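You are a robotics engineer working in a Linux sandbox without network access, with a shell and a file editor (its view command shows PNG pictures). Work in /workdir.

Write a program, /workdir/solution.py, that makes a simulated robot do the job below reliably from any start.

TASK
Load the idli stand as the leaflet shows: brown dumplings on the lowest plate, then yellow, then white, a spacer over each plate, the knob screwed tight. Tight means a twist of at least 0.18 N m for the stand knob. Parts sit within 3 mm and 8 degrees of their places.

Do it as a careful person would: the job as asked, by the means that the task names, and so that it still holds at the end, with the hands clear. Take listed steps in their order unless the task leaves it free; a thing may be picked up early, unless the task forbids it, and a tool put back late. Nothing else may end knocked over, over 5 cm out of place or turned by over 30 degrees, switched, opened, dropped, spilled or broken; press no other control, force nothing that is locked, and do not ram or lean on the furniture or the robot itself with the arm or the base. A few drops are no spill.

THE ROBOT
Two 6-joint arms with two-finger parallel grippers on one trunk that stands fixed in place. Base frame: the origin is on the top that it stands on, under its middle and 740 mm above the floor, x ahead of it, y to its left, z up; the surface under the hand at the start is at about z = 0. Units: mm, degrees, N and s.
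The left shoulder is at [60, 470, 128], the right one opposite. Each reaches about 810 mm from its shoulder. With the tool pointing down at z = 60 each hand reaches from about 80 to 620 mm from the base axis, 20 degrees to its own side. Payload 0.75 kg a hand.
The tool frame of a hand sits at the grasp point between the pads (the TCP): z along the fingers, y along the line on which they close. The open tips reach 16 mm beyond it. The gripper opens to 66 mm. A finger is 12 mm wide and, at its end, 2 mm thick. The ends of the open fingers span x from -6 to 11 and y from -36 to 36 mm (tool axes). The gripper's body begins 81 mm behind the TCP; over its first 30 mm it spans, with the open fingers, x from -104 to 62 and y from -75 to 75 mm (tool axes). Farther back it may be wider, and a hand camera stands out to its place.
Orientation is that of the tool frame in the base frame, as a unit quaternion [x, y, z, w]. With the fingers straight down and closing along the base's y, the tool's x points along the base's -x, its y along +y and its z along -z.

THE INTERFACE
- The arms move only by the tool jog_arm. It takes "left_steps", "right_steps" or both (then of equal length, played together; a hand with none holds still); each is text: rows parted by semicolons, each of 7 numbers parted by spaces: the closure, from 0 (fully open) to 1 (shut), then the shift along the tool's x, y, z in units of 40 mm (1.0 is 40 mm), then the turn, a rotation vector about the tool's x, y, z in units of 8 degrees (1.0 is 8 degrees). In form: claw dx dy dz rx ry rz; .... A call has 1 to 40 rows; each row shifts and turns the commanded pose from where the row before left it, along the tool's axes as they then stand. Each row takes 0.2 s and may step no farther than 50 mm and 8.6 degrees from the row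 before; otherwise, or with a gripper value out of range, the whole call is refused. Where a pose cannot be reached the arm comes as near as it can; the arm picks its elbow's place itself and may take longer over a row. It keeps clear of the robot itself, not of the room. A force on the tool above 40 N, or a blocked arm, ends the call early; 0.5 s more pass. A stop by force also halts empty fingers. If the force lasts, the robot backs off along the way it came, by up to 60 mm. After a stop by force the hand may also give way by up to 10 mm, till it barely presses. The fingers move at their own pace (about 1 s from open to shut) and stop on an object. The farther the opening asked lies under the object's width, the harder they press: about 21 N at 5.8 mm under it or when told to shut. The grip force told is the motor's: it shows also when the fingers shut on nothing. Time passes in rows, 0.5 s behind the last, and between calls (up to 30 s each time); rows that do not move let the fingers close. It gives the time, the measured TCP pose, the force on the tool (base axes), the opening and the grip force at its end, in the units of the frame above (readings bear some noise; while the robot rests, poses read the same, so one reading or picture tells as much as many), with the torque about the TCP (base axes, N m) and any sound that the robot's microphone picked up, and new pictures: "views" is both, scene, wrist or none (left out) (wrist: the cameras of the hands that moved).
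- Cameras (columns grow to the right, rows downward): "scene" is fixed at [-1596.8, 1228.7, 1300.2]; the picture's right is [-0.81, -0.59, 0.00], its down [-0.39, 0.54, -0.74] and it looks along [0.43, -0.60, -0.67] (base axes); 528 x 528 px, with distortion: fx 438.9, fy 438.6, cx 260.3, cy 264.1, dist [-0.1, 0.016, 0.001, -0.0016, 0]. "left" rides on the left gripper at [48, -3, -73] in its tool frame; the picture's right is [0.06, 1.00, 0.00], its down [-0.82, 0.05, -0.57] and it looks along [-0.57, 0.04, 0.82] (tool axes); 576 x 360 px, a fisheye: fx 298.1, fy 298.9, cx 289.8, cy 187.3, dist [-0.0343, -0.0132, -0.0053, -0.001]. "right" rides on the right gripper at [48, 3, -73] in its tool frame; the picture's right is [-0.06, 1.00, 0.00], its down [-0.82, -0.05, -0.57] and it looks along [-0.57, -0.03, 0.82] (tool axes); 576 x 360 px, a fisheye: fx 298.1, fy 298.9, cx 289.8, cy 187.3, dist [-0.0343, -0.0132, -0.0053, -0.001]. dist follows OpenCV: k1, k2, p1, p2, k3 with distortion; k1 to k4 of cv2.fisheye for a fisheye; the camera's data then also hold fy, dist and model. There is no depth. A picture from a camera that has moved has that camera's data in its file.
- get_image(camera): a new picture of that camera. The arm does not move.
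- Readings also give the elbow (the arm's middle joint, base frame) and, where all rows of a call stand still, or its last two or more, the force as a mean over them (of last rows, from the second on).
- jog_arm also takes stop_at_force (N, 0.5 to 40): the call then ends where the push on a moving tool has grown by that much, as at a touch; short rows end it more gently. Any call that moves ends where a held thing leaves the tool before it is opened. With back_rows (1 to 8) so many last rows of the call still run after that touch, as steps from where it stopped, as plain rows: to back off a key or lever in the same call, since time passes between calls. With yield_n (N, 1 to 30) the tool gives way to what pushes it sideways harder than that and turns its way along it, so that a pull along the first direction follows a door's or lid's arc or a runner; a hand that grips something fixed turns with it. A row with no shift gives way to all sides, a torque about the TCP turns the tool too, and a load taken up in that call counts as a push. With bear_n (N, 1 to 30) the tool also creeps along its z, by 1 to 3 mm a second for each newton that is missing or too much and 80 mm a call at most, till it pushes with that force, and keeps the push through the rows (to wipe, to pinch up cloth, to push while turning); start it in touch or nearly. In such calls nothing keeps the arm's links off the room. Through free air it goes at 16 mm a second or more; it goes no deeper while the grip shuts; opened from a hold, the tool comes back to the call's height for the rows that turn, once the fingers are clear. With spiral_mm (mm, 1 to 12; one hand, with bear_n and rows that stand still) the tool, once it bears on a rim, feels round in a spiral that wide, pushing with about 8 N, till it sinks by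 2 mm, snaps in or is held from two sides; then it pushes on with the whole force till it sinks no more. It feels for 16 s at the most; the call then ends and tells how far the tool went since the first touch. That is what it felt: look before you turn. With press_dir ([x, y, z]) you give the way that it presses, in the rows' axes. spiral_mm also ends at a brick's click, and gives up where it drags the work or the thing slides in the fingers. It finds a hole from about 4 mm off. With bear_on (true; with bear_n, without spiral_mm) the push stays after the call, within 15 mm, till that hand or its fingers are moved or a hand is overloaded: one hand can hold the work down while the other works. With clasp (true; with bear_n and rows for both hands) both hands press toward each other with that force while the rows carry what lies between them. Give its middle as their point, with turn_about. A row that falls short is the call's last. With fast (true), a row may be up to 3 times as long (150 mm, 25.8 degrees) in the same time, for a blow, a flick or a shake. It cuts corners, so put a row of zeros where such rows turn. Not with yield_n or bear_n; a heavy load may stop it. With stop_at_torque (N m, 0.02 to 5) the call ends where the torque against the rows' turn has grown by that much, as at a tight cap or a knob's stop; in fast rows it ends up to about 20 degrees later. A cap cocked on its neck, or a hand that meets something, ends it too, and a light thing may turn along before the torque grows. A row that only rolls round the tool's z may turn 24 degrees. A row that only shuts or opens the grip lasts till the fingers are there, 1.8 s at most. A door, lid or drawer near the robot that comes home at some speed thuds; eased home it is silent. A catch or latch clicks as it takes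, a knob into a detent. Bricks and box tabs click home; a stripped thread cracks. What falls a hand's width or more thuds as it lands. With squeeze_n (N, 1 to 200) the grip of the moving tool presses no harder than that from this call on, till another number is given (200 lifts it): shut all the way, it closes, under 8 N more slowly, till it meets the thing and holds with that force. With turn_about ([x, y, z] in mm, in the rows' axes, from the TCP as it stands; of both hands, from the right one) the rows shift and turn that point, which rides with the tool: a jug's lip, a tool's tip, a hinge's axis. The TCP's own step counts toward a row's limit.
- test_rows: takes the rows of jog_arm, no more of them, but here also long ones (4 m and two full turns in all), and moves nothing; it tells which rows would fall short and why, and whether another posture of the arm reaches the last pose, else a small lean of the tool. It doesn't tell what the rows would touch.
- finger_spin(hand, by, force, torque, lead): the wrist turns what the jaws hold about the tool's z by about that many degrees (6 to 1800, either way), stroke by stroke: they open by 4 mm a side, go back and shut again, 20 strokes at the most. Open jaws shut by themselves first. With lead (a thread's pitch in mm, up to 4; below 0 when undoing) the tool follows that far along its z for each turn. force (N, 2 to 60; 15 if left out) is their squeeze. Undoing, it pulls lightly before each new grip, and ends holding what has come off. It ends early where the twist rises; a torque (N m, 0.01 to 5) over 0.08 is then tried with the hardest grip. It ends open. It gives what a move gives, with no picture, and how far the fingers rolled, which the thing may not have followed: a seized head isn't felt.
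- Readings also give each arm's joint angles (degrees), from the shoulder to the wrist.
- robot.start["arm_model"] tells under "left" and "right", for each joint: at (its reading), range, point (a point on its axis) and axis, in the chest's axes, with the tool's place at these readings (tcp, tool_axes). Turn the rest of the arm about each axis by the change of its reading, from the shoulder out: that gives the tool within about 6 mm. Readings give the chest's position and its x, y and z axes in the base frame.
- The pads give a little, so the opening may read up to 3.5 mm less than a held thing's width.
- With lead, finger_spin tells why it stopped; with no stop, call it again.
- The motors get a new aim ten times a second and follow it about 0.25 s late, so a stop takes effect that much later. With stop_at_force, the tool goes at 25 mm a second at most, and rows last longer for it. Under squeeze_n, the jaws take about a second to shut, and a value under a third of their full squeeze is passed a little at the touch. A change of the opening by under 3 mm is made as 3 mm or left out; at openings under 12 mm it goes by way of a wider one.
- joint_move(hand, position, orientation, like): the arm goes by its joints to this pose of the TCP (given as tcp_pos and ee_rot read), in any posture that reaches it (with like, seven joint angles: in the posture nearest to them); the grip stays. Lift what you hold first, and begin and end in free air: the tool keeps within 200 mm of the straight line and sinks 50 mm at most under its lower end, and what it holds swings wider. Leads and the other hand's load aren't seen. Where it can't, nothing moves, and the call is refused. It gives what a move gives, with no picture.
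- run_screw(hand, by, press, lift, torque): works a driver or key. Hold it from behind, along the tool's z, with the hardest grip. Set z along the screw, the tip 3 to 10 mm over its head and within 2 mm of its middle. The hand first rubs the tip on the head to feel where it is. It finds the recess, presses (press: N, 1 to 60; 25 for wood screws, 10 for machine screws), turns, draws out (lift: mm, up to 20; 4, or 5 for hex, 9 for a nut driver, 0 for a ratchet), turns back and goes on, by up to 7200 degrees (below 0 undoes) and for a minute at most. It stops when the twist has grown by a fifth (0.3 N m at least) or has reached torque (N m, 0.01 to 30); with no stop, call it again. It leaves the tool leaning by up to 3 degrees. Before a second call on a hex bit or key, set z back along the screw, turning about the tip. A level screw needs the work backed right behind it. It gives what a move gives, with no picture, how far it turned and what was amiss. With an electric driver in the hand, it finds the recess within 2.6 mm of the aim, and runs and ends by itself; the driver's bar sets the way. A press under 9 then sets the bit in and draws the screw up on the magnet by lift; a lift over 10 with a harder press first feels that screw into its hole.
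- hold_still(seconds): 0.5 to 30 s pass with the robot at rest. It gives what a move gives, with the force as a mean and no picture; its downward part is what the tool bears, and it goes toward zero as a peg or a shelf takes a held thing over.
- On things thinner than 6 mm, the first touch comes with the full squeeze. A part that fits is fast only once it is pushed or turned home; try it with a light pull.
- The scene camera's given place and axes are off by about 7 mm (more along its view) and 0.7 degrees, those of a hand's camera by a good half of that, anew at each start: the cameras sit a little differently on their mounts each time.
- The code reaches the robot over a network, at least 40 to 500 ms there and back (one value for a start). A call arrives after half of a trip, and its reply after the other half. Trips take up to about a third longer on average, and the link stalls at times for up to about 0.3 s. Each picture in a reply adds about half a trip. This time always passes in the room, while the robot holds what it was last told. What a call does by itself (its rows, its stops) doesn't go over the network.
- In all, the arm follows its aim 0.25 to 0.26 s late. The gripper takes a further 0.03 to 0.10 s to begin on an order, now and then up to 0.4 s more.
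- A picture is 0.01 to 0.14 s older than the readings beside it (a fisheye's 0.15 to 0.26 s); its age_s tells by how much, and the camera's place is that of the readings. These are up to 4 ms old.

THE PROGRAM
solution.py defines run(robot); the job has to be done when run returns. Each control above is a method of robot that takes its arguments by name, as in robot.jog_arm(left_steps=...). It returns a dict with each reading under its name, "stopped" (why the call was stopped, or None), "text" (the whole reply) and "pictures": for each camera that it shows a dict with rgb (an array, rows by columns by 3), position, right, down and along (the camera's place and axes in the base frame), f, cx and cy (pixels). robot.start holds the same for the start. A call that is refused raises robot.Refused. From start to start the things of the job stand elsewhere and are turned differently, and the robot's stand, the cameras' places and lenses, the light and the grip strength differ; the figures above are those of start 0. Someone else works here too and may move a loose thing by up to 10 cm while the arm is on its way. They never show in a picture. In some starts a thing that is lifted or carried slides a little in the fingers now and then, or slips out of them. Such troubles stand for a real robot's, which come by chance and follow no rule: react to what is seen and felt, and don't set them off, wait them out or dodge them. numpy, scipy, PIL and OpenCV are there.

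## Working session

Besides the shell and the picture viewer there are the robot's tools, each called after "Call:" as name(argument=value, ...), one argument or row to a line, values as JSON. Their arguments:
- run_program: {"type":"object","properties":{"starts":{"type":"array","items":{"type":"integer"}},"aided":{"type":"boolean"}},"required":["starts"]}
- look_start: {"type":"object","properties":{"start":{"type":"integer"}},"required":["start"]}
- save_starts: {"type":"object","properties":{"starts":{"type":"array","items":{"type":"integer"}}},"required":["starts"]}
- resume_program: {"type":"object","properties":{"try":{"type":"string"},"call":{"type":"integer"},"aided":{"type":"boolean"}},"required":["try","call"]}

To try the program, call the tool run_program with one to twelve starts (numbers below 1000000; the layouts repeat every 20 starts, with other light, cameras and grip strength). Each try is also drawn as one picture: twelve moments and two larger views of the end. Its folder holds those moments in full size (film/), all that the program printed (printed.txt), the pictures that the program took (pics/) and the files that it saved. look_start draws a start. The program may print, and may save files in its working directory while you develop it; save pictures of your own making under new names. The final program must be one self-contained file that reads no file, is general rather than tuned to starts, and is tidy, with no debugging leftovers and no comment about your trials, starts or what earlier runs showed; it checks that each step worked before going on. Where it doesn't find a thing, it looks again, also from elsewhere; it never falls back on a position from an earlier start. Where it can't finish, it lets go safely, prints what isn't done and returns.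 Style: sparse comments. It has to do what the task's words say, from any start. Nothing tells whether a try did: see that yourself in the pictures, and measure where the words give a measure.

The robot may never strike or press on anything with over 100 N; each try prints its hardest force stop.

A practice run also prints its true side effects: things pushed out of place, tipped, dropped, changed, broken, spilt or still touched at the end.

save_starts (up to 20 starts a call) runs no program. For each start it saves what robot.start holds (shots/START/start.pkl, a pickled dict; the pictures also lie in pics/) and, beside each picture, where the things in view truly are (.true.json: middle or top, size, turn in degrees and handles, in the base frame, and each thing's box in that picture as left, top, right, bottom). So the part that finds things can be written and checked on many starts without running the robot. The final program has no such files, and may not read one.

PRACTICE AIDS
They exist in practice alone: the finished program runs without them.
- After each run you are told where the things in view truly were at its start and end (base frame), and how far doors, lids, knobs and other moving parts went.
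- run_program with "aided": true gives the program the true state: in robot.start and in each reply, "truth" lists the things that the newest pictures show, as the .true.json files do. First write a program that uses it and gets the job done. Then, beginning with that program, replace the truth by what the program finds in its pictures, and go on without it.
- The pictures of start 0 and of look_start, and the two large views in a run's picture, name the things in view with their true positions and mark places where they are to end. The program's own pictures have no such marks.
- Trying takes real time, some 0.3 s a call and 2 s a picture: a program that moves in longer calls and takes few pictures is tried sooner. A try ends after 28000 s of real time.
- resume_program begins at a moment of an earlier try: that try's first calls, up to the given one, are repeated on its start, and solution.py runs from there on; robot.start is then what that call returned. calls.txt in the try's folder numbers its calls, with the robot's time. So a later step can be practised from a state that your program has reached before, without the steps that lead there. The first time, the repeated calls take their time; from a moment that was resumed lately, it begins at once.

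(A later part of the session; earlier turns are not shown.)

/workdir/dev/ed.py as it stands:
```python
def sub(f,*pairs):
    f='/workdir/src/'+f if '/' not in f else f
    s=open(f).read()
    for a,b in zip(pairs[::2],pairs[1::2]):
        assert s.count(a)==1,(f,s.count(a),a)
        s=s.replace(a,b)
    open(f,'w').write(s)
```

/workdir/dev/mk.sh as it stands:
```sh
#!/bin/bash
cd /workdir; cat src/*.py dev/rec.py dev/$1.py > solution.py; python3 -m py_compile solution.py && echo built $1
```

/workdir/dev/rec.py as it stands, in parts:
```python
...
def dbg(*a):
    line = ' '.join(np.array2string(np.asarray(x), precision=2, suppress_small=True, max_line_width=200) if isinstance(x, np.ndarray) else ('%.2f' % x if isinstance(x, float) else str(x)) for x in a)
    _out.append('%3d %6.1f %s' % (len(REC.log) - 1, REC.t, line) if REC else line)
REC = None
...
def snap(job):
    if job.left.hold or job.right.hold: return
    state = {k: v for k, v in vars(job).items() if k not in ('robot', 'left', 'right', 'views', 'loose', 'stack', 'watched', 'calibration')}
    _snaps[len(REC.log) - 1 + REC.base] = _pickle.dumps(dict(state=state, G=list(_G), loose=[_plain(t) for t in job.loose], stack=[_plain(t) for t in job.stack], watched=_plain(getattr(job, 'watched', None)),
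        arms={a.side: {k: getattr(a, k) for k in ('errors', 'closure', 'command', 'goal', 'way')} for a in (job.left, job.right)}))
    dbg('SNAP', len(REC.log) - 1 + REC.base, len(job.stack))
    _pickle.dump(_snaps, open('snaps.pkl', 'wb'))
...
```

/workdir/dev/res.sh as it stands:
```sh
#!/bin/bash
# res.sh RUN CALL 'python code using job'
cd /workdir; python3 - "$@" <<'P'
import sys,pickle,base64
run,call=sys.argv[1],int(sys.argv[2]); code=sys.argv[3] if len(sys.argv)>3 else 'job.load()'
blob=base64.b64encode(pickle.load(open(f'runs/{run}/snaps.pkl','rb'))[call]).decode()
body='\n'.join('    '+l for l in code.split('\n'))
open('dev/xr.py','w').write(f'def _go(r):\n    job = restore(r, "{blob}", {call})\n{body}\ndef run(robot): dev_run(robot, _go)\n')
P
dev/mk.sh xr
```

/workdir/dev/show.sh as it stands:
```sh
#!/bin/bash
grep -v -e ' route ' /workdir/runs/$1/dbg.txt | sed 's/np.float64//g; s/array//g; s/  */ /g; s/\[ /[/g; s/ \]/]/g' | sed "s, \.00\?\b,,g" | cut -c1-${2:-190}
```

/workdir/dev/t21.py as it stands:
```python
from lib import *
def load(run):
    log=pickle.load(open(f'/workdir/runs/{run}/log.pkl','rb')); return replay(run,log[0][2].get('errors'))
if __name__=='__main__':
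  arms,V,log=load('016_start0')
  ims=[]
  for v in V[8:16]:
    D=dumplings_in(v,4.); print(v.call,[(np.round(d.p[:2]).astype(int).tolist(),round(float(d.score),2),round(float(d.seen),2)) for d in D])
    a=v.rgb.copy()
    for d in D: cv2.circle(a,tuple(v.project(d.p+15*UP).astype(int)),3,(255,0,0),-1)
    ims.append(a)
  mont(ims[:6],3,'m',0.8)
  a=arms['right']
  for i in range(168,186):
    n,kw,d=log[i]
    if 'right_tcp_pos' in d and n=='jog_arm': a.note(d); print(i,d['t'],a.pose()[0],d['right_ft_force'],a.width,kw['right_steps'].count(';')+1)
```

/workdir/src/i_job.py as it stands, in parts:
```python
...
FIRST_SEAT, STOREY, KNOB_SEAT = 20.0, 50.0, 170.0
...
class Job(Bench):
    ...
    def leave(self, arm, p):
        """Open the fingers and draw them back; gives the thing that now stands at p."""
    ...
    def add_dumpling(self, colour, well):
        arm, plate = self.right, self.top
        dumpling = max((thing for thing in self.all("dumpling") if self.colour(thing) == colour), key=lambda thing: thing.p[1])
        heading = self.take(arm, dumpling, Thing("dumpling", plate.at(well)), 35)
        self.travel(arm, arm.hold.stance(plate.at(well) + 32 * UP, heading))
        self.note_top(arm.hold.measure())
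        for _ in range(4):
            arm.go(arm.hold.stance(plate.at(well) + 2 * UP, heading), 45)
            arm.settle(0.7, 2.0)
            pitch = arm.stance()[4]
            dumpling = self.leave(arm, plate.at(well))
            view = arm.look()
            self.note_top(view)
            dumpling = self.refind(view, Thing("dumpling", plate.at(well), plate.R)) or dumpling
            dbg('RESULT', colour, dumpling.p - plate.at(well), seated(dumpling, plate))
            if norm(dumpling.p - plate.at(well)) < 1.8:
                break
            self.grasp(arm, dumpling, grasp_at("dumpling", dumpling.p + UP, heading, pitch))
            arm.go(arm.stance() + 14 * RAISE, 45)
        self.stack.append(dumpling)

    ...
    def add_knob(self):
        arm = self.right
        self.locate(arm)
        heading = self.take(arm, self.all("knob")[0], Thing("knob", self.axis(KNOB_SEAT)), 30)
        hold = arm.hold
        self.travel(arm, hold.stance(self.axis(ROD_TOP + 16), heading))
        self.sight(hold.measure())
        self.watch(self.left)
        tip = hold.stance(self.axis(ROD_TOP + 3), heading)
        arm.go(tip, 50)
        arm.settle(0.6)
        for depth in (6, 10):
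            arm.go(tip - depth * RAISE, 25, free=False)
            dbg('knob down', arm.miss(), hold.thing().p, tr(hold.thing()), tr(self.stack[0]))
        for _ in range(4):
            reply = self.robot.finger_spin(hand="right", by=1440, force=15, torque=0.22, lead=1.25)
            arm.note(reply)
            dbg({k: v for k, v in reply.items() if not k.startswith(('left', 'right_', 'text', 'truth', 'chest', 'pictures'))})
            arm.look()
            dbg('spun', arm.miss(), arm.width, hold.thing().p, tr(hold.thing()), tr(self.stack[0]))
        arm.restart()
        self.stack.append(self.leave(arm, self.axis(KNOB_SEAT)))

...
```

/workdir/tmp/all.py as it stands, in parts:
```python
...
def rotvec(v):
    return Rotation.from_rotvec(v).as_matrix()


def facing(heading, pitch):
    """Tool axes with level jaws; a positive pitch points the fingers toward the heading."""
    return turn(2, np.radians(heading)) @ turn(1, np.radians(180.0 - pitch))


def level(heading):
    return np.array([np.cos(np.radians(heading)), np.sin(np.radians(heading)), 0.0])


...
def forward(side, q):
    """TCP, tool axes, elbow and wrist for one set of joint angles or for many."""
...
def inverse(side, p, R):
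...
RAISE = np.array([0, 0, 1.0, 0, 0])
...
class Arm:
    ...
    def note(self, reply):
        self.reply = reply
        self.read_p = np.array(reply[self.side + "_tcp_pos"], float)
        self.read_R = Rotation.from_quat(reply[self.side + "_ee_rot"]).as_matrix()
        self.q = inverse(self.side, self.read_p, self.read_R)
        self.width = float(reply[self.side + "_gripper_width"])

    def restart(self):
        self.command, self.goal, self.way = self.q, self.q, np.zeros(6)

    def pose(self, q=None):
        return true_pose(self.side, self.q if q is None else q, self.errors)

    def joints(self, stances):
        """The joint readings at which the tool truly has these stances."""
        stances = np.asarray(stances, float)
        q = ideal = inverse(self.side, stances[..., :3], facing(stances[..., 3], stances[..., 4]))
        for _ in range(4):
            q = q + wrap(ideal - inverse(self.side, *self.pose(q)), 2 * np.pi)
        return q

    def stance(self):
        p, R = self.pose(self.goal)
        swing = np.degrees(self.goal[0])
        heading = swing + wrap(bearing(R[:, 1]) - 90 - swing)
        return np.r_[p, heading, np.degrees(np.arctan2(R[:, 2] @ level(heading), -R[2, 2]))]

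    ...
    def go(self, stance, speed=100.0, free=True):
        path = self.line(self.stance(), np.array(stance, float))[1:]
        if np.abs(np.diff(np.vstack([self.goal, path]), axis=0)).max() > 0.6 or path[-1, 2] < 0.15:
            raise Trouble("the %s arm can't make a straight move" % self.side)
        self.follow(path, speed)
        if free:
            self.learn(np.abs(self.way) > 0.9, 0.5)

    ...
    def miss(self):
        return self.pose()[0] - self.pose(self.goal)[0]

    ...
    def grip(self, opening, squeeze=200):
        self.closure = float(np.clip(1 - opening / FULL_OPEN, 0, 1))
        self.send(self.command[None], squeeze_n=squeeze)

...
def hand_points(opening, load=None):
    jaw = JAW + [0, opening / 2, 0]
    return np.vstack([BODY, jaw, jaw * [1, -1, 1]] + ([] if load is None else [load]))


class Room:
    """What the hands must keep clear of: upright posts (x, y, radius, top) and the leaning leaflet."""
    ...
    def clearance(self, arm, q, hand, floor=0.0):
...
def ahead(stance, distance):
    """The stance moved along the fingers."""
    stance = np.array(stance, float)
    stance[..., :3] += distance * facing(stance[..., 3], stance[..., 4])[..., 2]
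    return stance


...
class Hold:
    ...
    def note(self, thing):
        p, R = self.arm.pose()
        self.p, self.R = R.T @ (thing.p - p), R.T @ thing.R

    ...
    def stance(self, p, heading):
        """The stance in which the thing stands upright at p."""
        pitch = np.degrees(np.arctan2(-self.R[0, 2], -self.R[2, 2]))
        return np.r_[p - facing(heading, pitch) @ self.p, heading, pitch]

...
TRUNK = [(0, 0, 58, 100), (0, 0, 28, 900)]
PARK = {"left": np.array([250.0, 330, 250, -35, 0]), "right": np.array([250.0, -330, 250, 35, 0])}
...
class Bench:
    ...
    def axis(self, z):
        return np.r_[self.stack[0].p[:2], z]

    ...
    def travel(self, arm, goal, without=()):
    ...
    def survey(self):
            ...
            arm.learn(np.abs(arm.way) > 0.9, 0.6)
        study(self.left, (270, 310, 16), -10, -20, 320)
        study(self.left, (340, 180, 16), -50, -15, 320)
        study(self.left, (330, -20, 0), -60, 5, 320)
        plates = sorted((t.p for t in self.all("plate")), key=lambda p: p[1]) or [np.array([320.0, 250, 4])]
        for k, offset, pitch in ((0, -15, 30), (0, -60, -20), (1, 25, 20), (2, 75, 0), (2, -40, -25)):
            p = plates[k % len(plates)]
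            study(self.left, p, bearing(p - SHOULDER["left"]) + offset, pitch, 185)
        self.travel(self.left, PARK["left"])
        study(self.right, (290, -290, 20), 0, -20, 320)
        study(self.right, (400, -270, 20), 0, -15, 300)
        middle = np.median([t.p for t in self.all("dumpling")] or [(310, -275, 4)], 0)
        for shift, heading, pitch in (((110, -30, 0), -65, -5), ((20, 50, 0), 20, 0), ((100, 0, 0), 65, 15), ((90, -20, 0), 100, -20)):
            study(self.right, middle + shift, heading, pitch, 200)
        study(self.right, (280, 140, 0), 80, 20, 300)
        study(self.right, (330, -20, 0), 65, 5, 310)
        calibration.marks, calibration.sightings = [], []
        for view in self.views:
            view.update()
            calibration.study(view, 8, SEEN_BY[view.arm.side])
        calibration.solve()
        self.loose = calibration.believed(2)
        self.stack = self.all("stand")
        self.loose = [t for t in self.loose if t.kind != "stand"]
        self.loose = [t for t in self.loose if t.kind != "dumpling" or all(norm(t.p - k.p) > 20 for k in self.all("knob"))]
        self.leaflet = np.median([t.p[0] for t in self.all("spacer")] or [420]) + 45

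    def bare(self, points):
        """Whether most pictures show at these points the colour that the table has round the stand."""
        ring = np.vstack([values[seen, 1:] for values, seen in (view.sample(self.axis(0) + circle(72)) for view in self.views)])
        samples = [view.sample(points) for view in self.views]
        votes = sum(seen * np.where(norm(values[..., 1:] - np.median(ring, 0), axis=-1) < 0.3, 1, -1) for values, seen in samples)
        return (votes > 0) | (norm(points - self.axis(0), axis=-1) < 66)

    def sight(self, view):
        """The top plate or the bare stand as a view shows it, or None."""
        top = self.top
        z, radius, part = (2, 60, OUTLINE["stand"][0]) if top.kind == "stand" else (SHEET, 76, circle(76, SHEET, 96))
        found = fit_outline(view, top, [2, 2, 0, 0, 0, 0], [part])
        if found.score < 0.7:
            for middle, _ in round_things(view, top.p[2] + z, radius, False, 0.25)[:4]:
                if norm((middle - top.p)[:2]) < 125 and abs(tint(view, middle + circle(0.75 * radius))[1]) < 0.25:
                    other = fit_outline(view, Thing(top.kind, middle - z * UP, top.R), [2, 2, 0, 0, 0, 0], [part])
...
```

View /workdir/tmp/m.png

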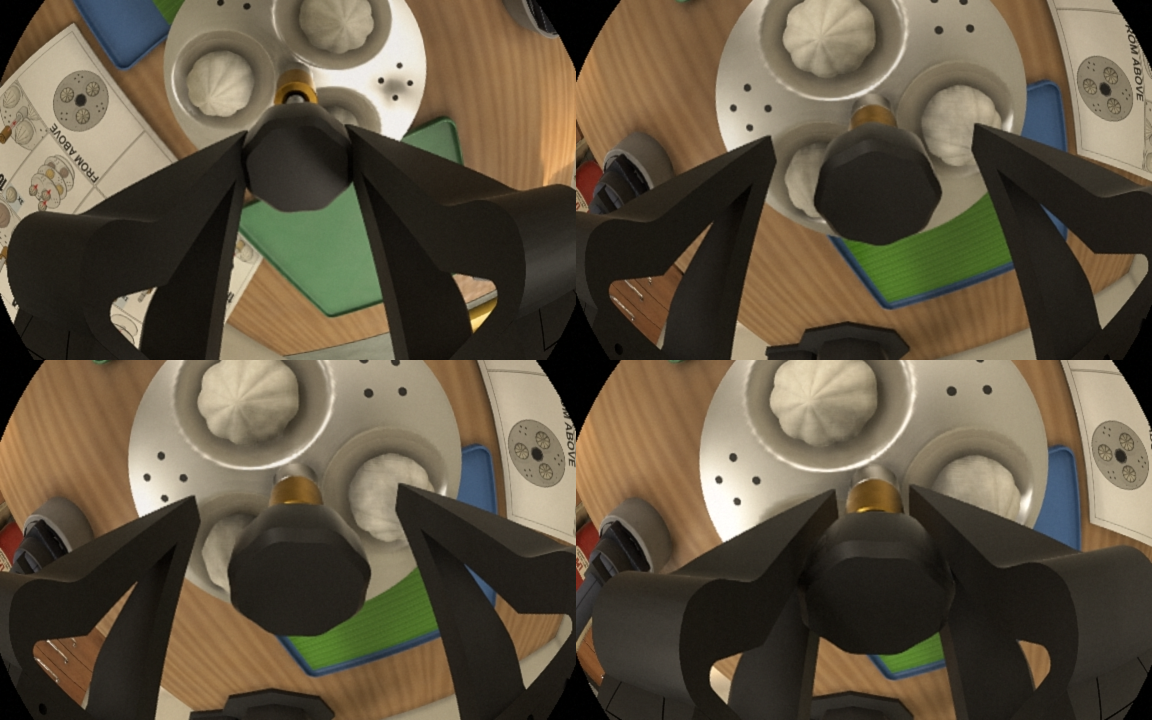

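```bash
cd /workdir/dev; cat > e_.py <<'E'
from ed import sub
s=open('/workdir/src/i_job.py').read()
a=s.index('        for _ in range(4):\n            reply = self.robot.finger_spin'); b=s.index('        arm.restart()\n        self.stack.append(self.leave(arm, self.axis(KNOB_SEAT)))')
s=s[:a]+'''        self.travel(self.left, PARK["left"])
        def show(tag):
            arm.note(self.robot.hold_still(seconds=0.5))
            m = arm.reply['right_moment']
            self.robot.get_image(camera='right')
            dbg(tag, arm.width, 'q6', np.degrees(arm.q[5]), np.degrees(arm.command[5]), 'miss', arm.miss(), 'z', arm.pose()[0][2], m, arm.reply['right_mean force'],
                [(t['name'][5:], t['centre'], t['yaw'], t['tilt']) for t in REC.truth if 'stand' in t['name'] or 'plate' in t['name'] and t['centre'][2] > 120])
        def roll(angle, **options):
            count = int(abs(angle) / 15) + 1
            rows = "; ".join(["%.4f 0 0 0 0 0 %.4f" % (arm.closure, angle / count / 8)] * count)
            arm.note(self.robot.jog_arm(right_steps=rows, **options))
            step = np.radians(angle) * np.eye(6)[5]
            arm.command, arm.goal = arm.command + step, arm.goal + step
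            if arm.reply['stopped']:
                dbg(arm.reply['stopped'], arm.reply['right_moment'], np.degrees(arm.q[5]))
                arm.restart()
                return True
        show('start')
        arm.go(tip - 15 * RAISE, 25, free=False)
        show('pressed')
        for k in range(12):
            stopped = roll(135 - np.degrees(arm.goal[5]), stop_at_torque=0.2)
            show('stroke')
            if stopped:
                break
            arm.grip(44)
            roll(-270)
            arm.go(arm.stance() - 0.9 * RAISE, 25, free=False)
            arm.grip(0)
            show('shut')
        for k in range(8):
            roll(1.5)
            show('more')
'''+s[b:]
open('/workdir/src/i_job.py','w').write(s)
E
python3 e_.py; ./res.sh 018_start6 543 'job.add_knob()'
```

```text
built xr
```

Call:
resume_program(
  try="018_start6",
  call=543,
  aided=true,
)

```text
start 6: the program ran to its end; ended at 988 s after 142 calls; force stops 0; side effects: none; picture: runs/019_start6/film.png
truly, at the start (base frame, mm): idli stand middle [309.0, 34.0, 92.0], turned -89.0 degrees; idli plate middle [251.0, 201.0, 18.0], turned -89.0 degrees; brass spacer middle [425.0, -133.0, 15.0], turned -90.0 degrees; brown dumpling middle [218.0, -150.0, 23.0], turned -90.0 degrees; brown dumpling middle [287.0, -225.0, 23.0], turned -90.0 degrees; brown dumpling middle [356.0, -300.0, 23.0], turned -90.0 degrees; idli plate middle [248.0, 365.0, 18.0], turned -89.0 degrees; brass spacer middle [425.0, -188.0, 15.0], turned -90.0 degrees; yellow dumpling middle [287.0, -150.0, 23.0], turned -90.0 degrees; yellow dumpling middle [356.0, -225.0, 23.0], turned -90.0 degrees; yellow dumpling middle [218.0, -300.0, 23.0], turned -90.0 degrees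; idli plate middle [391.0, 286.0, 18.0], turned -89.0 degrees; brass spacer middle [425.0, -243.0, 15.0], turned -90.0 degrees; white dumpling middle [356.0, -150.0, 23.0], turned -90.0 degrees; white dumpling middle [218.0, -225.0, 23.0], turned -90.0 degrees; white dumpling middle [287.0, -300.0, 23.0], turned -90.0 degrees
truly, at the end (base frame, mm): idli stand middle [295.0, -32.0, 92.0], turned -100.0 degrees; idli plate middle [295.0, -33.0, 34.0], turned -72.0 degrees; brown dumpling middle [304.0, 7.0, 41.0], turned -86.0 degrees; idli plate middle [295.0, -32.0, 134.0], turned -72.0 degrees; yellow dumpling middle [265.0, -6.0, 91.0], turned -149.0 degrees; idli plate middle [295.0, -32.0, 84.0], turned 109.0 degrees; brass spacer middle [295.0, -32.0, 159.0], turned -106.0 degrees; white dumpling middle [303.0, 8.0, 141.0], turned -163.0 degrees; white dumpling middle [326.0, -60.0, 141.0], turned -171.0 degrees; white dumpling middle [257.0, -44.0, 141.0], turned -100.0 degrees; stand knob middle [295.0, -32.0, 181.0], turned 137.0 degrees; green tray middle [320.0, 284.0, 7.0], turned -89.0 degrees; blue tray middle [320.0, -225.0, 7.0], turned -90.0 degrees; leaflet middle [577.0, 9.0, 133.0], turned -89.0 degrees
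```

```bash
cd /workdir; dev/show.sh 019_start6 400 | tail -48
```

```text
 4 785.2 sight right plate [-0.17 -0.43 0.] 0.80 1.00 152.57 12 T(0.5 0.1 0.0 y-1 t0)
 4 785.2 choose right knob 14.69 15.95 140.00 65.00 0
 8 791.3 refind knob [-1.22 0.77 0.] 0.83 1.00 T(0.9 -0.9 0.5 t0)
 8 791.3 found knob [-1.22 0.77 0.] 0.83 T(0.9 -0.9 0.5 t0)
 11 795.1 settled 2
 12 796.4 shut 30.10 [0.71 0.47 -0.01]
 15 799.2 inhand knob [0.66 0.84 0.32] [-0. 2.37 0.87] 0.75 0.75 T(0.9 -0.1 0.1 t1)
 19 806.9 inhand knob [-0.27 -0.25 0.38] [0. -1.03 0.06] 0.75 0.75 T(-0.3 -1.1 0.9 t3)
 19 806.9 sight right plate [-0.03 0.22 0.] 0.57 0.76 152.67 6 T(0.3 -0.2 0.0 y-1 t0)
 21 808.6 sight left plate [-0.77 1. 0.] 0.65 1.00 152.29 12 T(1.2 -1.0 0.0 y-0 t0)
 24 812.1 settled 2
 25 813.6 knob down [0.37 0.08 0.55] [289.35 -29.15 181.55] T(0.0 -1.0 0.9 t2) T(0.5 0.1 0.0 t0)
 26 814.8 knob down [0.27 0.17 4.1] [289.34 -28.82 181.11] T(0.1 -1.2 1.4 t2) T(0.5 0.1 0.0 t0)
 29 818.3 start 30.10 q6 -0.73 -0.76 miss [0.17 0.37 2.8] z 205.32 [-0.01, 0.03, -0.07] [2.76, 6.5, 2.6] [('stand', [295.0, -29.0, 92.0], -86.0, 0), ('plate', [294.0, -29.0, 134.0], -58.0, 0), (' knob', [295.0, -30.0, 192.0], 179.0, 2)]
 32 821.2 pressed 30.10 q6 -0.64 -0.76 miss [-0.02 1.36 4.2] z 201.72 [-0.07, -0.1, -0.03] [3.44, 7.76, 5.91] [('stand', [295.0, -29.0, 92.0], -86.0, 0), ('plate', [294.0, -29.0, 134.0], -58.0, 0), (' knob', [295.0, -29.0, 189.0], 178.0, 0)]
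 35 826.0 stroke 29.90 q6 134.50 135.00 miss [-0.12 0.35 3.32] z 200.84 [0.07, -0.15, 0.08] [1.14, 2.5, 0.39] [('stand', [295.0, -29.0, 92.0], -86.0, 0), ('plate', [294.0, -29.0, 134.0], -58.0, 0), (' knob', [295.0, -29.0, 188.0], 41.0, 0)]
 41 835.9 shut 31.00 q6 -134.65 -134.65 miss [0.6 1.25 0.62] z 197.24 [0.02, 0.0, 0.04] [-0.39, -1.39, 0.03] [('stand', [295.0, -29.0, 92.0], -86.0, 0), ('plate', [294.0, -29.0, 134.0], -58.0, 0), (' knob', [295.0, -29.0, 188.0], 41.0, 0)]
 44 841.5 stroke 31.00 q6 134.88 135.16 miss [-0.59 1.84 0.04] z 196.66 [0.04, 0.01, 0.08] [-2.84, -5.73, 0.01] [('stand', [295.0, -29.0, 92.0], -87.0, 0), ('plate', [294.0, -29.0, 134.0], -58.0, 0), (' knob', [295.0, -29.0, 187.0], 132.0, 0)]
 50 850.8 shut 29.90 q6 -134.59 -135.00 miss [-1.28 1.03 -2.44] z 193.28 [-0.09, 0.02, -0.03] [4.4, 9.99, 1.83] [('stand', [295.0, -29.0, 92.0], -87.0, 0), ('plate', [294.0, -29.0, 134.0], -58.0, 0), (' knob', [295.0, -29.0, 187.0], 132.0, 0)]
 53 856.8 stroke 29.70 q6 134.81 135.00 miss [-0.98 -2.18 -2.99] z 192.73 [-0.13, 0.26, 0.11] [1.7, 3.33, 0.77] [('stand', [294.0, -31.0, 92.0], -107.0, 0), ('plate', [293.0, -31.0, 134.0], -78.0, 0), (' knob', [294.0, -31.0, 187.0], -139.0, 0)]
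 59 866.1 shut 30.80 q6 -134.54 -135.00 miss [0.41 -1.16 -0.74] z 194.08 [-0.16, 0.0, 0.03] [2.9, 4.99, 1.29] [('stand', [294.0, -31.0, 92.0], -107.0, 0), ('plate', [293.0, -32.0, 134.0], -78.0, 0), (' knob', [294.0, -31.0, 187.0], -139.0, 0)]
 62 872.5 stroke 30.20 q6 134.71 135.00 miss [-0.58 -1.27 -1.72] z 193.10 [-0.07, 0.02, 0.06] [0.47, 0.7, -0.52] [('stand', [295.0, -33.0, 92.0], -111.0, 0), ('plate', [294.0, -34.0, 134.0], -82.0, 0), (' knob', [295.0, -33.0, 186.0], -45.0, 0)]
 68 881.7 shut 30.20 q6 -134.82 -135.00 miss [1.1 -2.36 0.77] z 194.69 [-0.03, -0.03, -0.03] [1.14, 1.47, 1.94] [('stand', [295.0, -33.0, 92.0], -111.0, 0), ('plate', [295.0, -33.0, 134.0], -82.0, 0), (' knob', [295.0, -33.0, 186.0], -45.0, 0)]
 71 887.3 stroke 30.10 q6 134.64 135.00 miss [-0.19 -1.87 -0.21] z 193.71 [0.02, 0.17, 0.12] [0.24, -0.57, 0.17] [('stand', [295.0, -33.0, 92.0], -114.0, 0), ('plate', [295.0, -33.0, 134.0], -85.0, 0), (' knob', [295.0, -33.0, 185.0], 44.0, 0)]
 77 896.5 shut 30.40 q6 -134.69 -135.00 miss [0.9 -2.37 0.47] z 193.49 [0.1, 0.03, -0.1] [0.57, -0.01, -0.26] [('stand', [295.0, -32.0, 92.0], -113.0, 0), ('plate', [295.0, -33.0, 134.0], -85.0, 0), (' knob', [295.0, -32.0, 185.0], 45.0, 0)]
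 80 902.1 stroke 30.10 q6 134.88 135.00 miss [1.1 -1.97 -0.23] z 192.79 [-0.19, 0.14, 0.08] [2.17, 3.37, 0.71] [('stand', [296.0, -33.0, 92.0], -116.0, 0), ('plate', [296.0, -33.0, 134.0], -87.0, 0), (' knob', [296.0, -33.0, 184.0], 139.0, 0)]
 86 911.6 shut 30.60 q6 -134.28 -135.00 miss [1.8 -2.76 0.78] z 192.90 [0.11, -0.1, -0.04] [-0.54, -2.06, 0.15] [('stand', [296.0, -33.0, 92.0], -116.0, 0), ('plate', [296.0, -33.0, 134.0], -87.0, 0), (' knob', [296.0, -33.0, 184.0], 139.0, 0)]
 89 917.2 stroke 30.20 q6 134.81 135.00 miss [0.21 -1.17 0.26] z 192.38 [-0.05, 0.14, 0.1] [1.38, 1.64, -0.16] [('stand', [296.0, -32.0, 92.0], -117.0, 0), ('plate', [295.0, -32.0, 134.0], -88.0, 0), (' knob', [296.0, -32.0, 183.0], -133.0, 0)]
 95 926.7 shut 30.20 q6 -134.57 -135.00 miss [1.3 -2.27 0.57] z 191.79 [-0.07, -0.02, -0.12] [0.74, 0.8, -0.09] [('stand', [297.0, -32.0, 92.0], -116.0, 0), ('plate', [296.0, -32.0, 134.0], -88.0, 0), (' knob', [297.0, -32.0, 183.0], -132.0, 0)]
 98 932.3 stroke 29.70 q6 134.55 135.00 miss [1.59 -2.37 0.26] z 191.48 [-0.08, 0.11, 0.1] [-0.48, -2.11, -0.09] [('stand', [297.0, -32.0, 92.0], -116.0, 0), ('plate', [296.0, -32.0, 134.0], -88.0, 0), (' knob', [296.0, -32.0, 182.0], -37.0, 0)]
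104 941.6 shut 31.00 q6 -134.32 -135.00 miss [0.71 -2.67 0.89] z 191.21 [-0.05, -0.12, -0.07] [-2.73, -5.4, -0.11] [('stand', [297.0, -32.0, 92.0], -116.0, 0), ('plate', [296.0, -32.0, 134.0], -88.0, 0), (' knob', [296.0, -32.0, 182.0], -37.0, 0)]
107 949.2 stroke 31.00 q6 134.81 135.00 miss [1.1 -2.17 0.37] z 190.69 [0.0, 0.14, 0.16] [1.1, 0.97, -0.14] [('stand', [295.0, -31.0, 92.0], 171.0, 0), ('plate', [295.0, -31.0, 134.0], -161.0, 0), (' knob', [295.0, -31.0, 181.0], 55.0, 0)]
113 958.4 shut 29.50 q6 -134.66 -135.00 miss [1.19 -0.77 0.63] z 190.05 [-0.03, -0.03, -0.14] [2.08, 4.0, 0.44] [('stand', [295.0, -31.0, 92.0], 171.0, 0), ('plate', [295.0, -31.0, 134.0], -161.0, 0), (' knob', [295.0, -31.0, 181.0], 55.0, 0)]
114 965.9 stopped in row 18 (right hand): the torque grew by the amount asked; the commanded pose is now the measured one [-0.09, 0.04, -0.01] 134.34
116 967.0 stroke 29.50 q6 134.34 134.34 miss [0. 0. 0.] z 189.98 [-0.12, 0.03, -0.01] [0.52, 0.85, 1.87] [('stand', [296.0, -32.0, 92.0], -93.0, 0), ('plate', [295.0, -32.0, 134.0], -65.0, 0), (' knob', [296.0, -32.0, 181.0], 148.0, 0)]
119 969.3 more 29.50 q6 135.09 135.84 miss [0. 0.1 0.] z 189.98 [-0.08, 0.07, 0.22] [1.0, 1.49, 1.5] [('stand', [296.0, -32.0, 92.0], -93.0, 0), ('plate', [295.0, -32.0, 134.0], -65.0, 0), (' knob', [296.0, -32.0, 181.0], 147.0, 0)]
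122 971.5 more 29.50 q6 136.54 137.34 miss [-0. 0.3 -0.01] z 189.97 [-0.09, 0.09, 0.19] [1.16, 1.32, 2.04] [('stand', [296.0, -32.0, 92.0], -94.0, 0), ('plate', [295.0, -32.0, 134.0], -66.0, 0), (' knob', [296.0, -32.0, 181.0], 146.0, 0)]
125 973.7 more 29.50 q6 138.05 138.84 miss [0. 0.3 0.] z 189.98 [-0.15, 0.06, 0.15] [3.19, 5.91, 6.08] [('stand', [296.0, -32.0, 92.0], -94.0, 0), ('plate', [295.0, -32.0, 134.0], -66.0, 0), (' knob', [296.0, -32.0, 181.0], 144.0, 0)]
128 976.0 more 29.50 q6 139.75 140.34 miss [-0.09 -0.3 0.01] z 189.99 [-0.09, 0.14, 0.14] [0.15, -1.11, 1.02] [('stand', [295.0, -32.0, 92.0], -96.0, 0), ('plate', [295.0, -33.0, 134.0], -68.0, 0), (' knob', [295.0, -32.0, 181.0], 143.0, 0)]
131 978.2 more 29.50 q6 141.25 141.84 miss [-0.09 -0.1 0.01] z 189.99 [-0.09, 0.08, 0.19] [1.33, 1.47, 1.91] [('stand', [295.0, -32.0, 92.0], -97.0, 0), ('plate', [295.0, -32.0, 134.0], -69.0, 0), (' knob', [295.0, -32.0, 181.0], 141.0, 0)]
134 980.5 more 29.50 q6 142.77 143.34 miss [0. 0.2 -0.01] z 189.97 [-0.07, 0.06, 0.22] [1.5, 1.82, 1.95] [('stand', [296.0, -32.0, 92.0], -98.0, 0), ('plate', [295.0, -32.0, 134.0], -70.0, 0), (' knob', [296.0, -32.0, 181.0], 140.0, 0)]
137 982.7 more 29.50 q6 144.10 144.84 miss [-0.09 -0.2 -0.08] z 189.90 [-0.15, 0.08, 0.19] [1.39, 1.67, 2.14] [('stand', [295.0, -32.0, 92.0], -99.0, 0), ('plate', [295.0, -33.0, 134.0], -71.0, 0), (' knob', [295.0, -32.0, 181.0], 139.0, 0)]
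140 984.9 more 29.50 q6 145.54 146.34 miss [-0.1 0. -0.09] z 189.89 [-0.09, 0.1, 0.2] [1.3, 1.49, 1.94] [('stand', [295.0, -32.0, 92.0], -100.0, 0), ('plate', [295.0, -32.0, 134.0], -72.0, 0), (' knob', [295.0, -32.0, 181.0], 137.0, 0)]
140 984.9 leave knob [1.94 -2.6 -5.63] miss [0. 0. 0.] T(-1.3 -0.0 5.1 t0)
```

```bash
cd /workdir; sed -n '1,3p;540,546p;640,650p' runs/019_start6/calls.txt; wc -l runs/019_start6/calls.txt
cd dev; python3 - <<'E'
from t21 import *
arms,V,log=load('019_start6'); a=arms['right']
def jac(q):
    p,R=forward('right',q)[:2]; J=np.zeros((6,6))
    for j in range(6):
        p2,R2=forward('right',q+1e-5*np.eye(6)[j])[:2]
        J[:3,j]=(p2-p)/1e-5/1000; J[3:,j]=Rotation.from_matrix(R2@R.T).as_rotvec()/1e-5
    return J
# integrate commands
arms,V,log=load('018_start6'); a=arms['right']
rows=[]; prev=None
for i,(n,kw,d) in enumerate(log[:560]):
    if n=='jog_arm' and 'right_steps' in kw:
        a.note(d); st=np.array([[float(x) for x in r.split()] for r in kw['right_steps'].split(';')])
        tau=jac(a.q).T@np.r_[d['right_ft_force'],d['right_moment']]
        if prev is not None and np.abs(st[:,1:]).sum()<0.4 and not d['stopped'] and a.width>40:
            p,R=forward('right',prev[0])[:2]
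            for s in st: p=p+R@s[1:4]*40; R=R@rotvec(np.radians(8*s[4:]))
            dc=inverse('right',p,R)-prev[0]
            rows.append((dc-(a.q-prev[0]),tau-prev[1]))
        prev=(a.q,tau)
X=np.array([r[0] for r in rows]); Y=np.array([r[1] for r in rows]); print(len(X))
for j in range(6): print(j,(Y[:,j]**2).sum()/(X[:,j]@Y[:,j]),(X[:,j]@Y[:,j])/(X[:,j]**2).sum(),np.corrcoef(X[:,j],Y[:,j])[0,1],Y[:,j].std())
E
```

```text
1 2.4 s jog_arm
2 4.5 s jog_arm
3 6.7 s jog_arm
540 777.3 s jog_arm
541 779.4 s jog_arm
542 780.6 s hold_still
543 780.7 s get_image
544 782.2 s jog_arm
545 784.0 s jog_arm
546 785.2 s hold_still
640 932.3 s hold_still
641 932.5 s get_image
642 933.6 s jog_arm
643 938.1 s jog_arm
644 939.3 s jog_arm
645 940.4 s jog_arm
646 941.6 s hold_still
647 941.7 s get_image
648 948.0 s jog_arm
649 949.2 s hold_still
650 949.3 s get_image
685 runs/019_start6/calls.txt
49
0 1083.3225725924551 29.553378102918213 0.18438092360864847 0.4059458348325894
1 3142.622811593075 7.109697382512723 0.04661726696644608 0.8476459320775028
2 -332.0961159411855 -110.70707262130938 -0.579000674069955 1.31594165515742
3 -253.03192046370734 -11.58290112839572 -0.20401421501534492 0.18164350809980298
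4 -10608.428242061393 -2.246588222354365 -0.014118974960418938 0.7737924067847967
5 -51.14936285022856 -4.733276879368659 -0.30897608017196787 0.062154344584184326
```

```bash
cd /workdir/dev; cat > /tmp/code.txt <<'E'
arm = job.right; arm.closure = 1.0; arm.restart(); robot = r
def show(tag):
    m0, f0 = arm.reply['right_moment'], arm.reply['right_ft_force']
    extra = {k: v for k, v in arm.reply.items() if not k.startswith(('left', 'right_', 'text', 'truth', 'chest', 'pictures'))}
    arm.note(robot.hold_still(seconds=0.5))
    robot.get_image(camera='right')
    dbg(tag, arm.width, 'q6', np.degrees(arm.q[5]), arm.pose()[0], arm.pose()[1][:, 2], m0, f0, arm.reply['right_moment'], arm.reply['right_mean force'], extra,
        [(t['centre'], t['yaw'], t['tilt']) for t in REC.truth if 'stand' in t['name']])
def roll(angle, count, **options):
    rows = "; ".join(["%.4f 0 0 0 0 0 %.4f" % (arm.closure, angle / count / 8)] * count)
    arm.note(robot.jog_arm(right_steps=rows, **options))
show('start')
for push in (6, 12, 18, 24):
    roll(0, 8, bear_n=push, bear_on=True); show('press %d' % push)
    for k in range(3):
        roll(8, 6, bear_n=push, bear_on=True); show('turn')
roll(30, 15, bear_n=24, stop_at_torque=0.22); show('stop')
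arm.closure = 0.3; roll(0, 1); show('open')
E
./res.sh 018_start6 543 "$(cat /tmp/code.txt)"
```

```text
built xr
```

Call:
resume_program(
  try="019_start6",
  call=656,
  aided=true,
)

```text
start 6: the program ran to its end; ended at 1022 s after 56 calls; force stops 0; side effects: steamer plate1 is still touched; picture: runs/020_start6/film.png
truly, at the start (base frame, mm): idli stand middle [309.0, 34.0, 92.0], turned -89.0 degrees; idli plate middle [251.0, 201.0, 18.0], turned -89.0 degrees; brass spacer middle [425.0, -133.0, 15.0], turned -90.0 degrees; brown dumpling middle [218.0, -150.0, 23.0], turned -90.0 degrees; brown dumpling middle [287.0, -225.0, 23.0], turned -90.0 degrees; brown dumpling middle [356.0, -300.0, 23.0], turned -90.0 degrees; idli plate middle [248.0, 365.0, 18.0], turned -89.0 degrees; brass spacer middle [425.0, -188.0, 15.0], turned -90.0 degrees; yellow dumpling middle [287.0, -150.0, 23.0], turned -90.0 degrees; yellow dumpling middle [356.0, -225.0, 23.0], turned -90.0 degrees; yellow dumpling middle [218.0, -300.0, 23.0], turned -90.0 degrees; idli plate middle [391.0, 286.0, 18.0], turned -89.0 degrees; brass spacer middle [425.0, -243.0, 15.0], turned -90.0 degrees; white dumpling middle [356.0, -150.0, 23.0], turned -90.0 degrees; white dumpling middle [218.0, -225.0, 23.0], turned -90.0 degrees; white dumpling middle [287.0, -300.0, 23.0], turned -90.0 degrees
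truly, at the end (base frame, mm): idli stand middle [295.0, -30.0, 92.0], turned 152.0 degrees; idli plate middle [295.0, -30.0, 34.0], turned 180.0 degrees; brown dumpling middle [330.0, -50.0, 41.0], turned 166.0 degrees; idli plate middle [296.0, -30.0, 134.0], turned 166.0 degrees; yellow dumpling middle [329.0, -10.0, 91.0], turned 102.0 degrees; idli plate middle [295.0, -30.0, 84.0], turned 0.0 degrees; brass spacer middle [296.0, -30.0, 159.0], turned 133.0 degrees; white dumpling middle [325.0, -58.0, 141.0], turned 75.0 degrees; white dumpling middle [256.0, -41.0, 141.0], turned 67.0 degrees; white dumpling middle [306.0, 9.0, 141.0], turned 138.0 degrees; stand knob middle [295.0, -30.0, 181.0], turned 7.0 degrees; blue tray middle [320.0, -225.0, 7.0], turned -90.0 degrees; green tray middle [320.0, 284.0, 7.0], turned -89.0 degrees; leaflet middle [577.0, 9.0, 133.0], turned -89.0 degrees
```

```bash
cd /workdir; dev/show.sh 020_start6 400 | tail -48
```

```text
 2 959.8 start 29.50 q6 -134.72 [290.17 -30.96 190.06] [0.02 0.01 -1.] [-0.04, -0.02, -0.1] [2.1, 4.6, 1.1] [-0.11, -0.03, -0.1] [1.72, 3.77, 0.57] {'stopped': None, 't': 958.5, 'taken': '', 'arm_model': {'left': {'at': [53.31, 25.12, 0.0, 52.67, 0.06, 103.51, 52.96], 'range': [[-175.0, 175.0], [-104.0, 70.0], [0.0, 0.0], [2.0, 178.0], [-175.0, 175.0], [-105.0, 126.0], [-175.0, 175.0]], 'point': [
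 1.57702022e-03, -3.39769989e-03, -4.46653788e-02, 1.79472033e-01,
 -1.83300659e-02, -1.55784942e-02, 3.69704730e-03, 1.91361010e+00,
 6.16381274e-03, 1.34089419e+00, 7.73907690e-04, 4.00296859e-03,
 8.56188024e-04, -4.54783657e+00, -2.17285863e-01, -1.02000113e+00,
 2.51543929e-01, -3.16170152e-01, 3.74520746e-01, 1.21488118e-01,
 7.82581081e-02, 1.00597827e+01, 4.38560762e+00, -3.53068448e+00,
 -5.33081783e-02, -2.68400873e-01, -4.45776808e-02, 3.64306027e-01,
 -1.49598986e-01, 6.38158151e-02]), 'right': ([-2.38588559e-01, 5.42381784e-02, 5.22956199e-01, -8.24156577e-02,
 -1.02863914e-01, 2.66955666e-03, 2.04530676e-02, 4.59914761e-03,
 4.90007583e-02, -2.84704512e-02, 8.66407805e-04, -1.46778807e+00,
 -3.05625272e-02, 1.41312943e+00, -6.28565837e-04, -2.02129867e-02,
 8.47941075e-04, -1.81801934e+00, 2.17345232e-01, 1.02000855e+00,
 9.63324576e-02, 7.99300272e-02, -1.72573794e-01, -9.33019886e-03,
 -1.78667967e-02, -2.62994630e+00, -1.94402755e+00, 3.39675040e+00,
 7.07868487e-03, -6.53839398e-03, -1.28283558e-03, 4.87075333e-01,
 8.51990294e-02, 8.15278961e-02])}} [([295.0, -31.0, 92.0], 171.0, 0), ([295.0, -31.0, 181.0], 55.0, 0)]
 5 963.4 press 6 29.50 q6 -134.87 [290.16 -30.96 189.79] [0.02 0.02 -1.] [-0.21, 0.05, -0.1] [2.7, 4.7, 7.7] [-0.21, 0.04, -0.1] [2.89, 4.84, 7.72] {'stopped': None, 't': 962.3, "right joints allow a turn about the tool's z of": [310.0, -40.0]} [([295.0, -31.0, 92.0], 171.0, 0), ([295.0, -31.0, 181.0], 55.0, 0)]
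 8 966.6 turn 29.50 q6 -127.44 [290.26 -30.86 189.59] [0.02 0.02 -1.] [-0.2, 0.04, 0.38] [2.5, 2.8, 11.2] [-0.21, 0.01, 0.17] [2.25, 3.54, 10.05] {'stopped': None, 't': 965.5, "right joints allow a turn about the tool's z of": [300.0, -40.0]} [([295.0, -31.0, 92.0], 171.0, 0), ([295.0, -31.0, 181.0], 50.0, 0)]
 11 969.9 turn 29.70 q6 -119.67 [290.26 -30.86 189.37] [0.02 0.03 -1.] [-0.17, 0.0, 0.44] [3.0, 2.6, 8.5] [-0.06, -0.05, 0.24] [2.54, 3.36, 8.69] {'stopped': None, 't': 968.8, "right joints allow a turn about the tool's z of": [290.0, -50.0]} [([295.0, -31.0, 92.0], 170.0, 0), ([295.0, -31.0, 181.0], 42.0, 0)]
 14 973.3 turn 29.70 q6 -111.56 [290.07 -30.46 189.27] [0.03 0.03 -1.] [-0.21, 0.09, 0.46] [2.5, 5.1, 9.9] [-0.23, 0.12, 0.29] [2.76, 3.61, 9.41] {'stopped': None, 't': 972.1, "right joints allow a turn about the tool's z of": [280.0, -60.0]} [([295.0, -30.0, 92.0], 164.0, 0), ([295.0, -30.0, 181.0], 36.0, 0)]
 17 976.9 press 12 29.90 q6 -111.43 [290.06 -30.45 189.02] [0.03 0.04 -1.] [-0.18, 0.06, 0.19] [1.7, 2.2, 13.1] [-0.12, 0.07, 0.14] [1.37, 2.32, 13.26] {'stopped': None, 't': 975.8, "right joints allow a turn about the tool's z of": [280.0, -60.0]} [([295.0, -30.0, 92.0], 164.0, 0), ([295.0, -30.0, 181.0], 35.0, 0)]
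 20 980.2 turn 30.20 q6 -103.54 [290.76 -30.45 187.82] [0.03 0.04 -1.] [-0.3, 0.15, 0.39] [0.3, 0.1, 17.6] [-0.1, -0.01, 0.3] [-0.15, -1.98, 15.1] {'stopped': None, 't': 979.0, "right joints allow a turn about the tool's z of": [270.0, -70.0]} [([295.0, -30.0, 92.0], 164.0, 0), ([295.0, -30.0, 181.0], 33.0, 0)]
 23 983.6 turn 30.40 q6 -95.32 [292.44 -31.34 186.73] [0.04 0.04 -1.] [-0.15, 0.11, 0.21] [1.0, -1.1, 12.7] [-0.25, 0.08, 0.17] [1.33, -0.22, 14.66] {'stopped': None, 't': 982.4, "right joints allow a turn about the tool's z of": [270.0, -80.0]} [([295.0, -30.0, 92.0], 164.0, 0), ([295.0, -30.0, 181.0], 33.0, 0)]
 26 987.0 turn 28.60 q6 -87.38 [294.02 -32.34 183.11] [0.04 0.04 -1.] [0.05, -0.03, 0.17] [-1.5, -5.2, 11.4] [-0.14, 0.07, 0.11] [-0.84, -4.6, 12.88] {'stopped': None, 't': 985.9, "right joints allow a turn about the tool's z of": [260.0, -80.0]} [([295.0, -30.0, 92.0], 164.0, 0), ([295.0, -30.0, 181.0], 32.0, 0)]
 29 990.8 press 18 26.80 q6 -87.01 [294.3 -31.65 174.69] [0.04 0.04 -1.] [-0.16, 0.12, -0.02] [-0.2, -3.6, 15.5] [-0.14, 0.19, 0.01] [-0.03, -3.27, 18.55] {'stopped': None, 't': 989.6, "right joints allow a turn about the tool's z of": [260.0, -80.0]} [([295.0, -30.0, 92.0], 164.0, 0), ([295.0, -30.0, 181.0], 33.0, 0)]
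 32 994.0 turn 22.30 q6 -79.60 [293.57 -30.29 158.28] [0.03 0.05 -1.] [-0.03, 0.06, 0.07] [0.7, -1.5, 15.4] [-0.19, 0.08, 0.06] [0.34, -1.52, 16.45] {'stopped': None, 't': 992.9, "right joints allow a turn about the tool's z of": [250.0, -90.0]} [([296.0, -29.0, 92.0], 164.0, 0), ([296.0, -29.0, 181.0], 33.0, 0)]
 35 997.3 turn 21.60 q6 -71.56 [293.79 -30.99 154.03] [0.04 0.04 -1.] [-0.36, 0.07, 0.28] [-0.7, -4.7, 18.1] [-0.34, 0.21, 0.21] [-0.49, -4.07, 18.77] {'stopped': None, 't': 996.1, "right joints allow a turn about the tool's z of": [240.0, -100.0]} [([296.0, -29.0, 92.0], 164.0, 0), ([296.0, -29.0, 181.0], 32.0, 0)]
 38 1000.5 turn 19.40 q6 -63.79 [292.19 -30.13 148.35] [0.03 0.04 -1.] [-1.18, 0.69, 0.15] [-0.6, -2.4, 17.1] [-1.23, 0.82, 0.11] [0.32, -1.74, 19.19] {'stopped': None, 't': 999.4, "right joints allow a turn about the tool's z of": [230.0, -110.0]} [([296.0, -29.0, 92.0], 164.0, 0), ([295.0, -29.0, 181.0], 31.0, 0)]
 41 1004.1 press 24 19.30 q6 -63.39 [291.57 -29.32 147.99] [0.03 0.04 -1.] [-1.56, 0.91, 0.17] [1.0, -0.6, 26.0] [-1.57, 0.92, 0.15] [0.4, -0.83, 25.99] {'stopped': None, 't': 1003.0, "right joints allow a turn about the tool's z of": [230.0, -110.0]} [([296.0, -29.0, 92.0], 164.0, 0), ([296.0, -29.0, 181.0], 34.0, 0)]
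 44 1007.6 turn 19.10 q6 -55.90 [290.98 -27.11 147.07] [0.04 0.05 -1.] [-0.93, 0.13, 0.47] [-1.4, -4.1, 26.6] [-0.99, 0.21, 0.38] [-1.38, -3.31, 27.31] {'stopped': None, 't': 1006.4, "right joints allow a turn about the tool's z of": [230.0, -120.0]} [([296.0, -28.0, 92.0], 163.0, 0), ([296.0, -27.0, 181.0], 32.0, 0)]
 47 1010.8 turn 19.30 q6 -48.43 [291.38 -26.1 147.04] [0.05 0.06 -1.] [-0.8, -0.01, 0.68] [-2.2, -6.5, 22.9] [-0.92, 0.08, 0.49] [-2.11, -6.49, 25.15] {'stopped': None, 't': 1009.6, "right joints allow a turn about the tool's z of": [220.0, -120.0]} [([296.0, -26.0, 92.0], 162.0, 0), ([296.0, -26.0, 181.0], 27.0, 0)]
 50 1014.0 turn 19.30 q6 -40.35 [292.17 -24.98 146.81] [0.05 0.06 -1.] [-1.41, 0.31, 0.74] [1.3, 0.2, 28.4] [-1.48, 0.36, 0.52] [1.82, 1.0, 27.72] {'stopped': None, 't': 1012.9, "right joints allow a turn about the tool's z of": [210.0, -130.0]} [([297.0, -25.0, 92.0], 160.0, 0), ([297.0, -25.0, 181.0], 19.0, 0)]
 53 1018.5 stop 19.30 q6 -31.25 [296.14 -27.36 147.64] [0.05 0.06 -1.] [-0.54, 0.39, -0.08] [-0.2, 0.3, 3.1] [-0.45, 0.29, -0.03] [0.57, -0.01, 1.71] {'stopped': 'stopped in row 6 (right hand): the torque grew by the amount asked; the commanded pose is now the measured one', 't': 1017.4, "right joints allow a turn about the tool's z of": [200.0, -140.0], 'stopped in row 6 (right hand)': 'the torqu
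 56 1021.2 open 45.70 q6 -31.46 [303.27 -29.2 148.61] [0.06 0.07 -1.] [0.01, 0.04, -0.05] [2.0, 1.8, 1.0] [0.02, -0.08, -0.04] [2.72, 1.39, 0.95] {'stopped': None, 't': 1020.1, "right joints allow a turn about the tool's z of": [200.0, -140.0]} [([295.0, -30.0, 92.0], 152.0, 0), ([295.0, -30.0, 181.0], 7.0, 0)]
```

```bash
cd /workdir/dev
cat > t26.py <<'E'
from t21 import *
arms,V,log=load('018_start6'); a=arms['left']
for c in ((295,-31),(330,-70),(280,-100),(280,-40)):
  room=Room([(*c,76,132),(*c,60,159)]+TRUNK,465); print(c)
  for pitch in (45,55,62,70):
    out=''
    for h in range(-180,50,10):
        tip=np.r_[np.array(c)-35*level(h)[:2],132]
        s=np.r_[tip-facing(h,pitch)@[8,0,16],h,pitch]
        q=a.joints(np.array([s,ahead(s,-70)+20*RAISE]))
        g=Room(TRUNK,465).clearance(a,q,hand_points(0)).min()
        out+=' %3d'%(g if g>-90 else -1)
    print(pitch,out)
print('  ',''.join(' %3d'%(h/10) for h in range(-180,50,10)))
E
python3 t26.py
```

```text
(295, -31)
45   -1  -1  -1  -1  40  40  40  40  40  40  40  40  40  -1  -1  -1  -1  -1  -1  -1  -1  -1  -1
55   -1  -1  -1  -1  33  40  40  40  40  40  40  -1  -1  -1  -1  -1  -1  -1  -1  -1  -1  -1  -1
62   -1  -1  -1  -1  10  30  40  40  40  40  40  -1  -1  -1  -1  -1  -1  -1  -1  -1  -1  -1  -1
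70   -1  -1  -1  -1 -28   6  40  40  40  40  40  -1  40  -1  -1  -1  -1  -1  -1  -1  -1  -1  -1
(330, -70)
45   -1  -1  -1  -1  -1  -1  40  40  40  40  40  40  40  40  -1  -1  -1  -1  -1  -1  -1  -1  -1
55   -1  -1  -1  -1  -1  30  40  40  40  40  40  -1  -1  40  -1  -1  -1  -1  -1  -1  -1  -1  -1
62   -1  -1  -1  -1  -1   8  37  40  40  40  40  -1  -1  40  -1  -1  -1  -1  -1  -1  -1  -1  -1
70   -1  -1  -1  -1  -1 -25  15  40  40  40  40  40  -1  -1  -1  -1  -1  -1  -1  -1  -1  -1  -1
(280, -100)
45   -1  -1  -1  -1  -1  40  40  40  40  40  40  40  40  -1  -1  -1  -1  -1  -1  -1  -1  -1  -1
55   -1  -1  -1  -1  -1  40  40  40  40  40  -1  -1  -1  -1  -1  -1  -1  -1  -1  -1  -1  -1  -1
62   -1  -1  -1  -1  -1  40  40  40  40  40  -1  -1  -1  -1  -1  -1  -1  -1  -1  -1  -1  -1  -1
70   -1  -1  -1  -1  -1  20  40  40  40  40  40  -1  -1  -1  -1  -1  -1  -1  -1  -1  -1  -1  -1
(280, -40)
45   -1  -1  -1  -1  40  40  40  40  40  40  40  40  40  -1  -1  -1  -1  -1  -1  -1  -1  -1  -1
55   -1  -1  -1  -1  40  40  40  40  40  40  40  -1  -1  -1  -1  -1  -1  -1  -1  -1  -1  -1  -1
62   -1  -1  -1  -1  11  40  40  40  40  40  40  -1  -1  -1  -1  -1  -1  -1  -1  -1  -1  -1  -1
70   -1  -1  -1  -1 -14  20  40  40  40  40  40  -1  40  -1  -1  -1  -1  -1  -1  -1  -1  -1  -1
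    -18 -17 -16 -15 -14 -13 -12 -11 -10  -9  -8  -7  -6  -5  -4  -3  -2  -1   0   1   2   3   4
```

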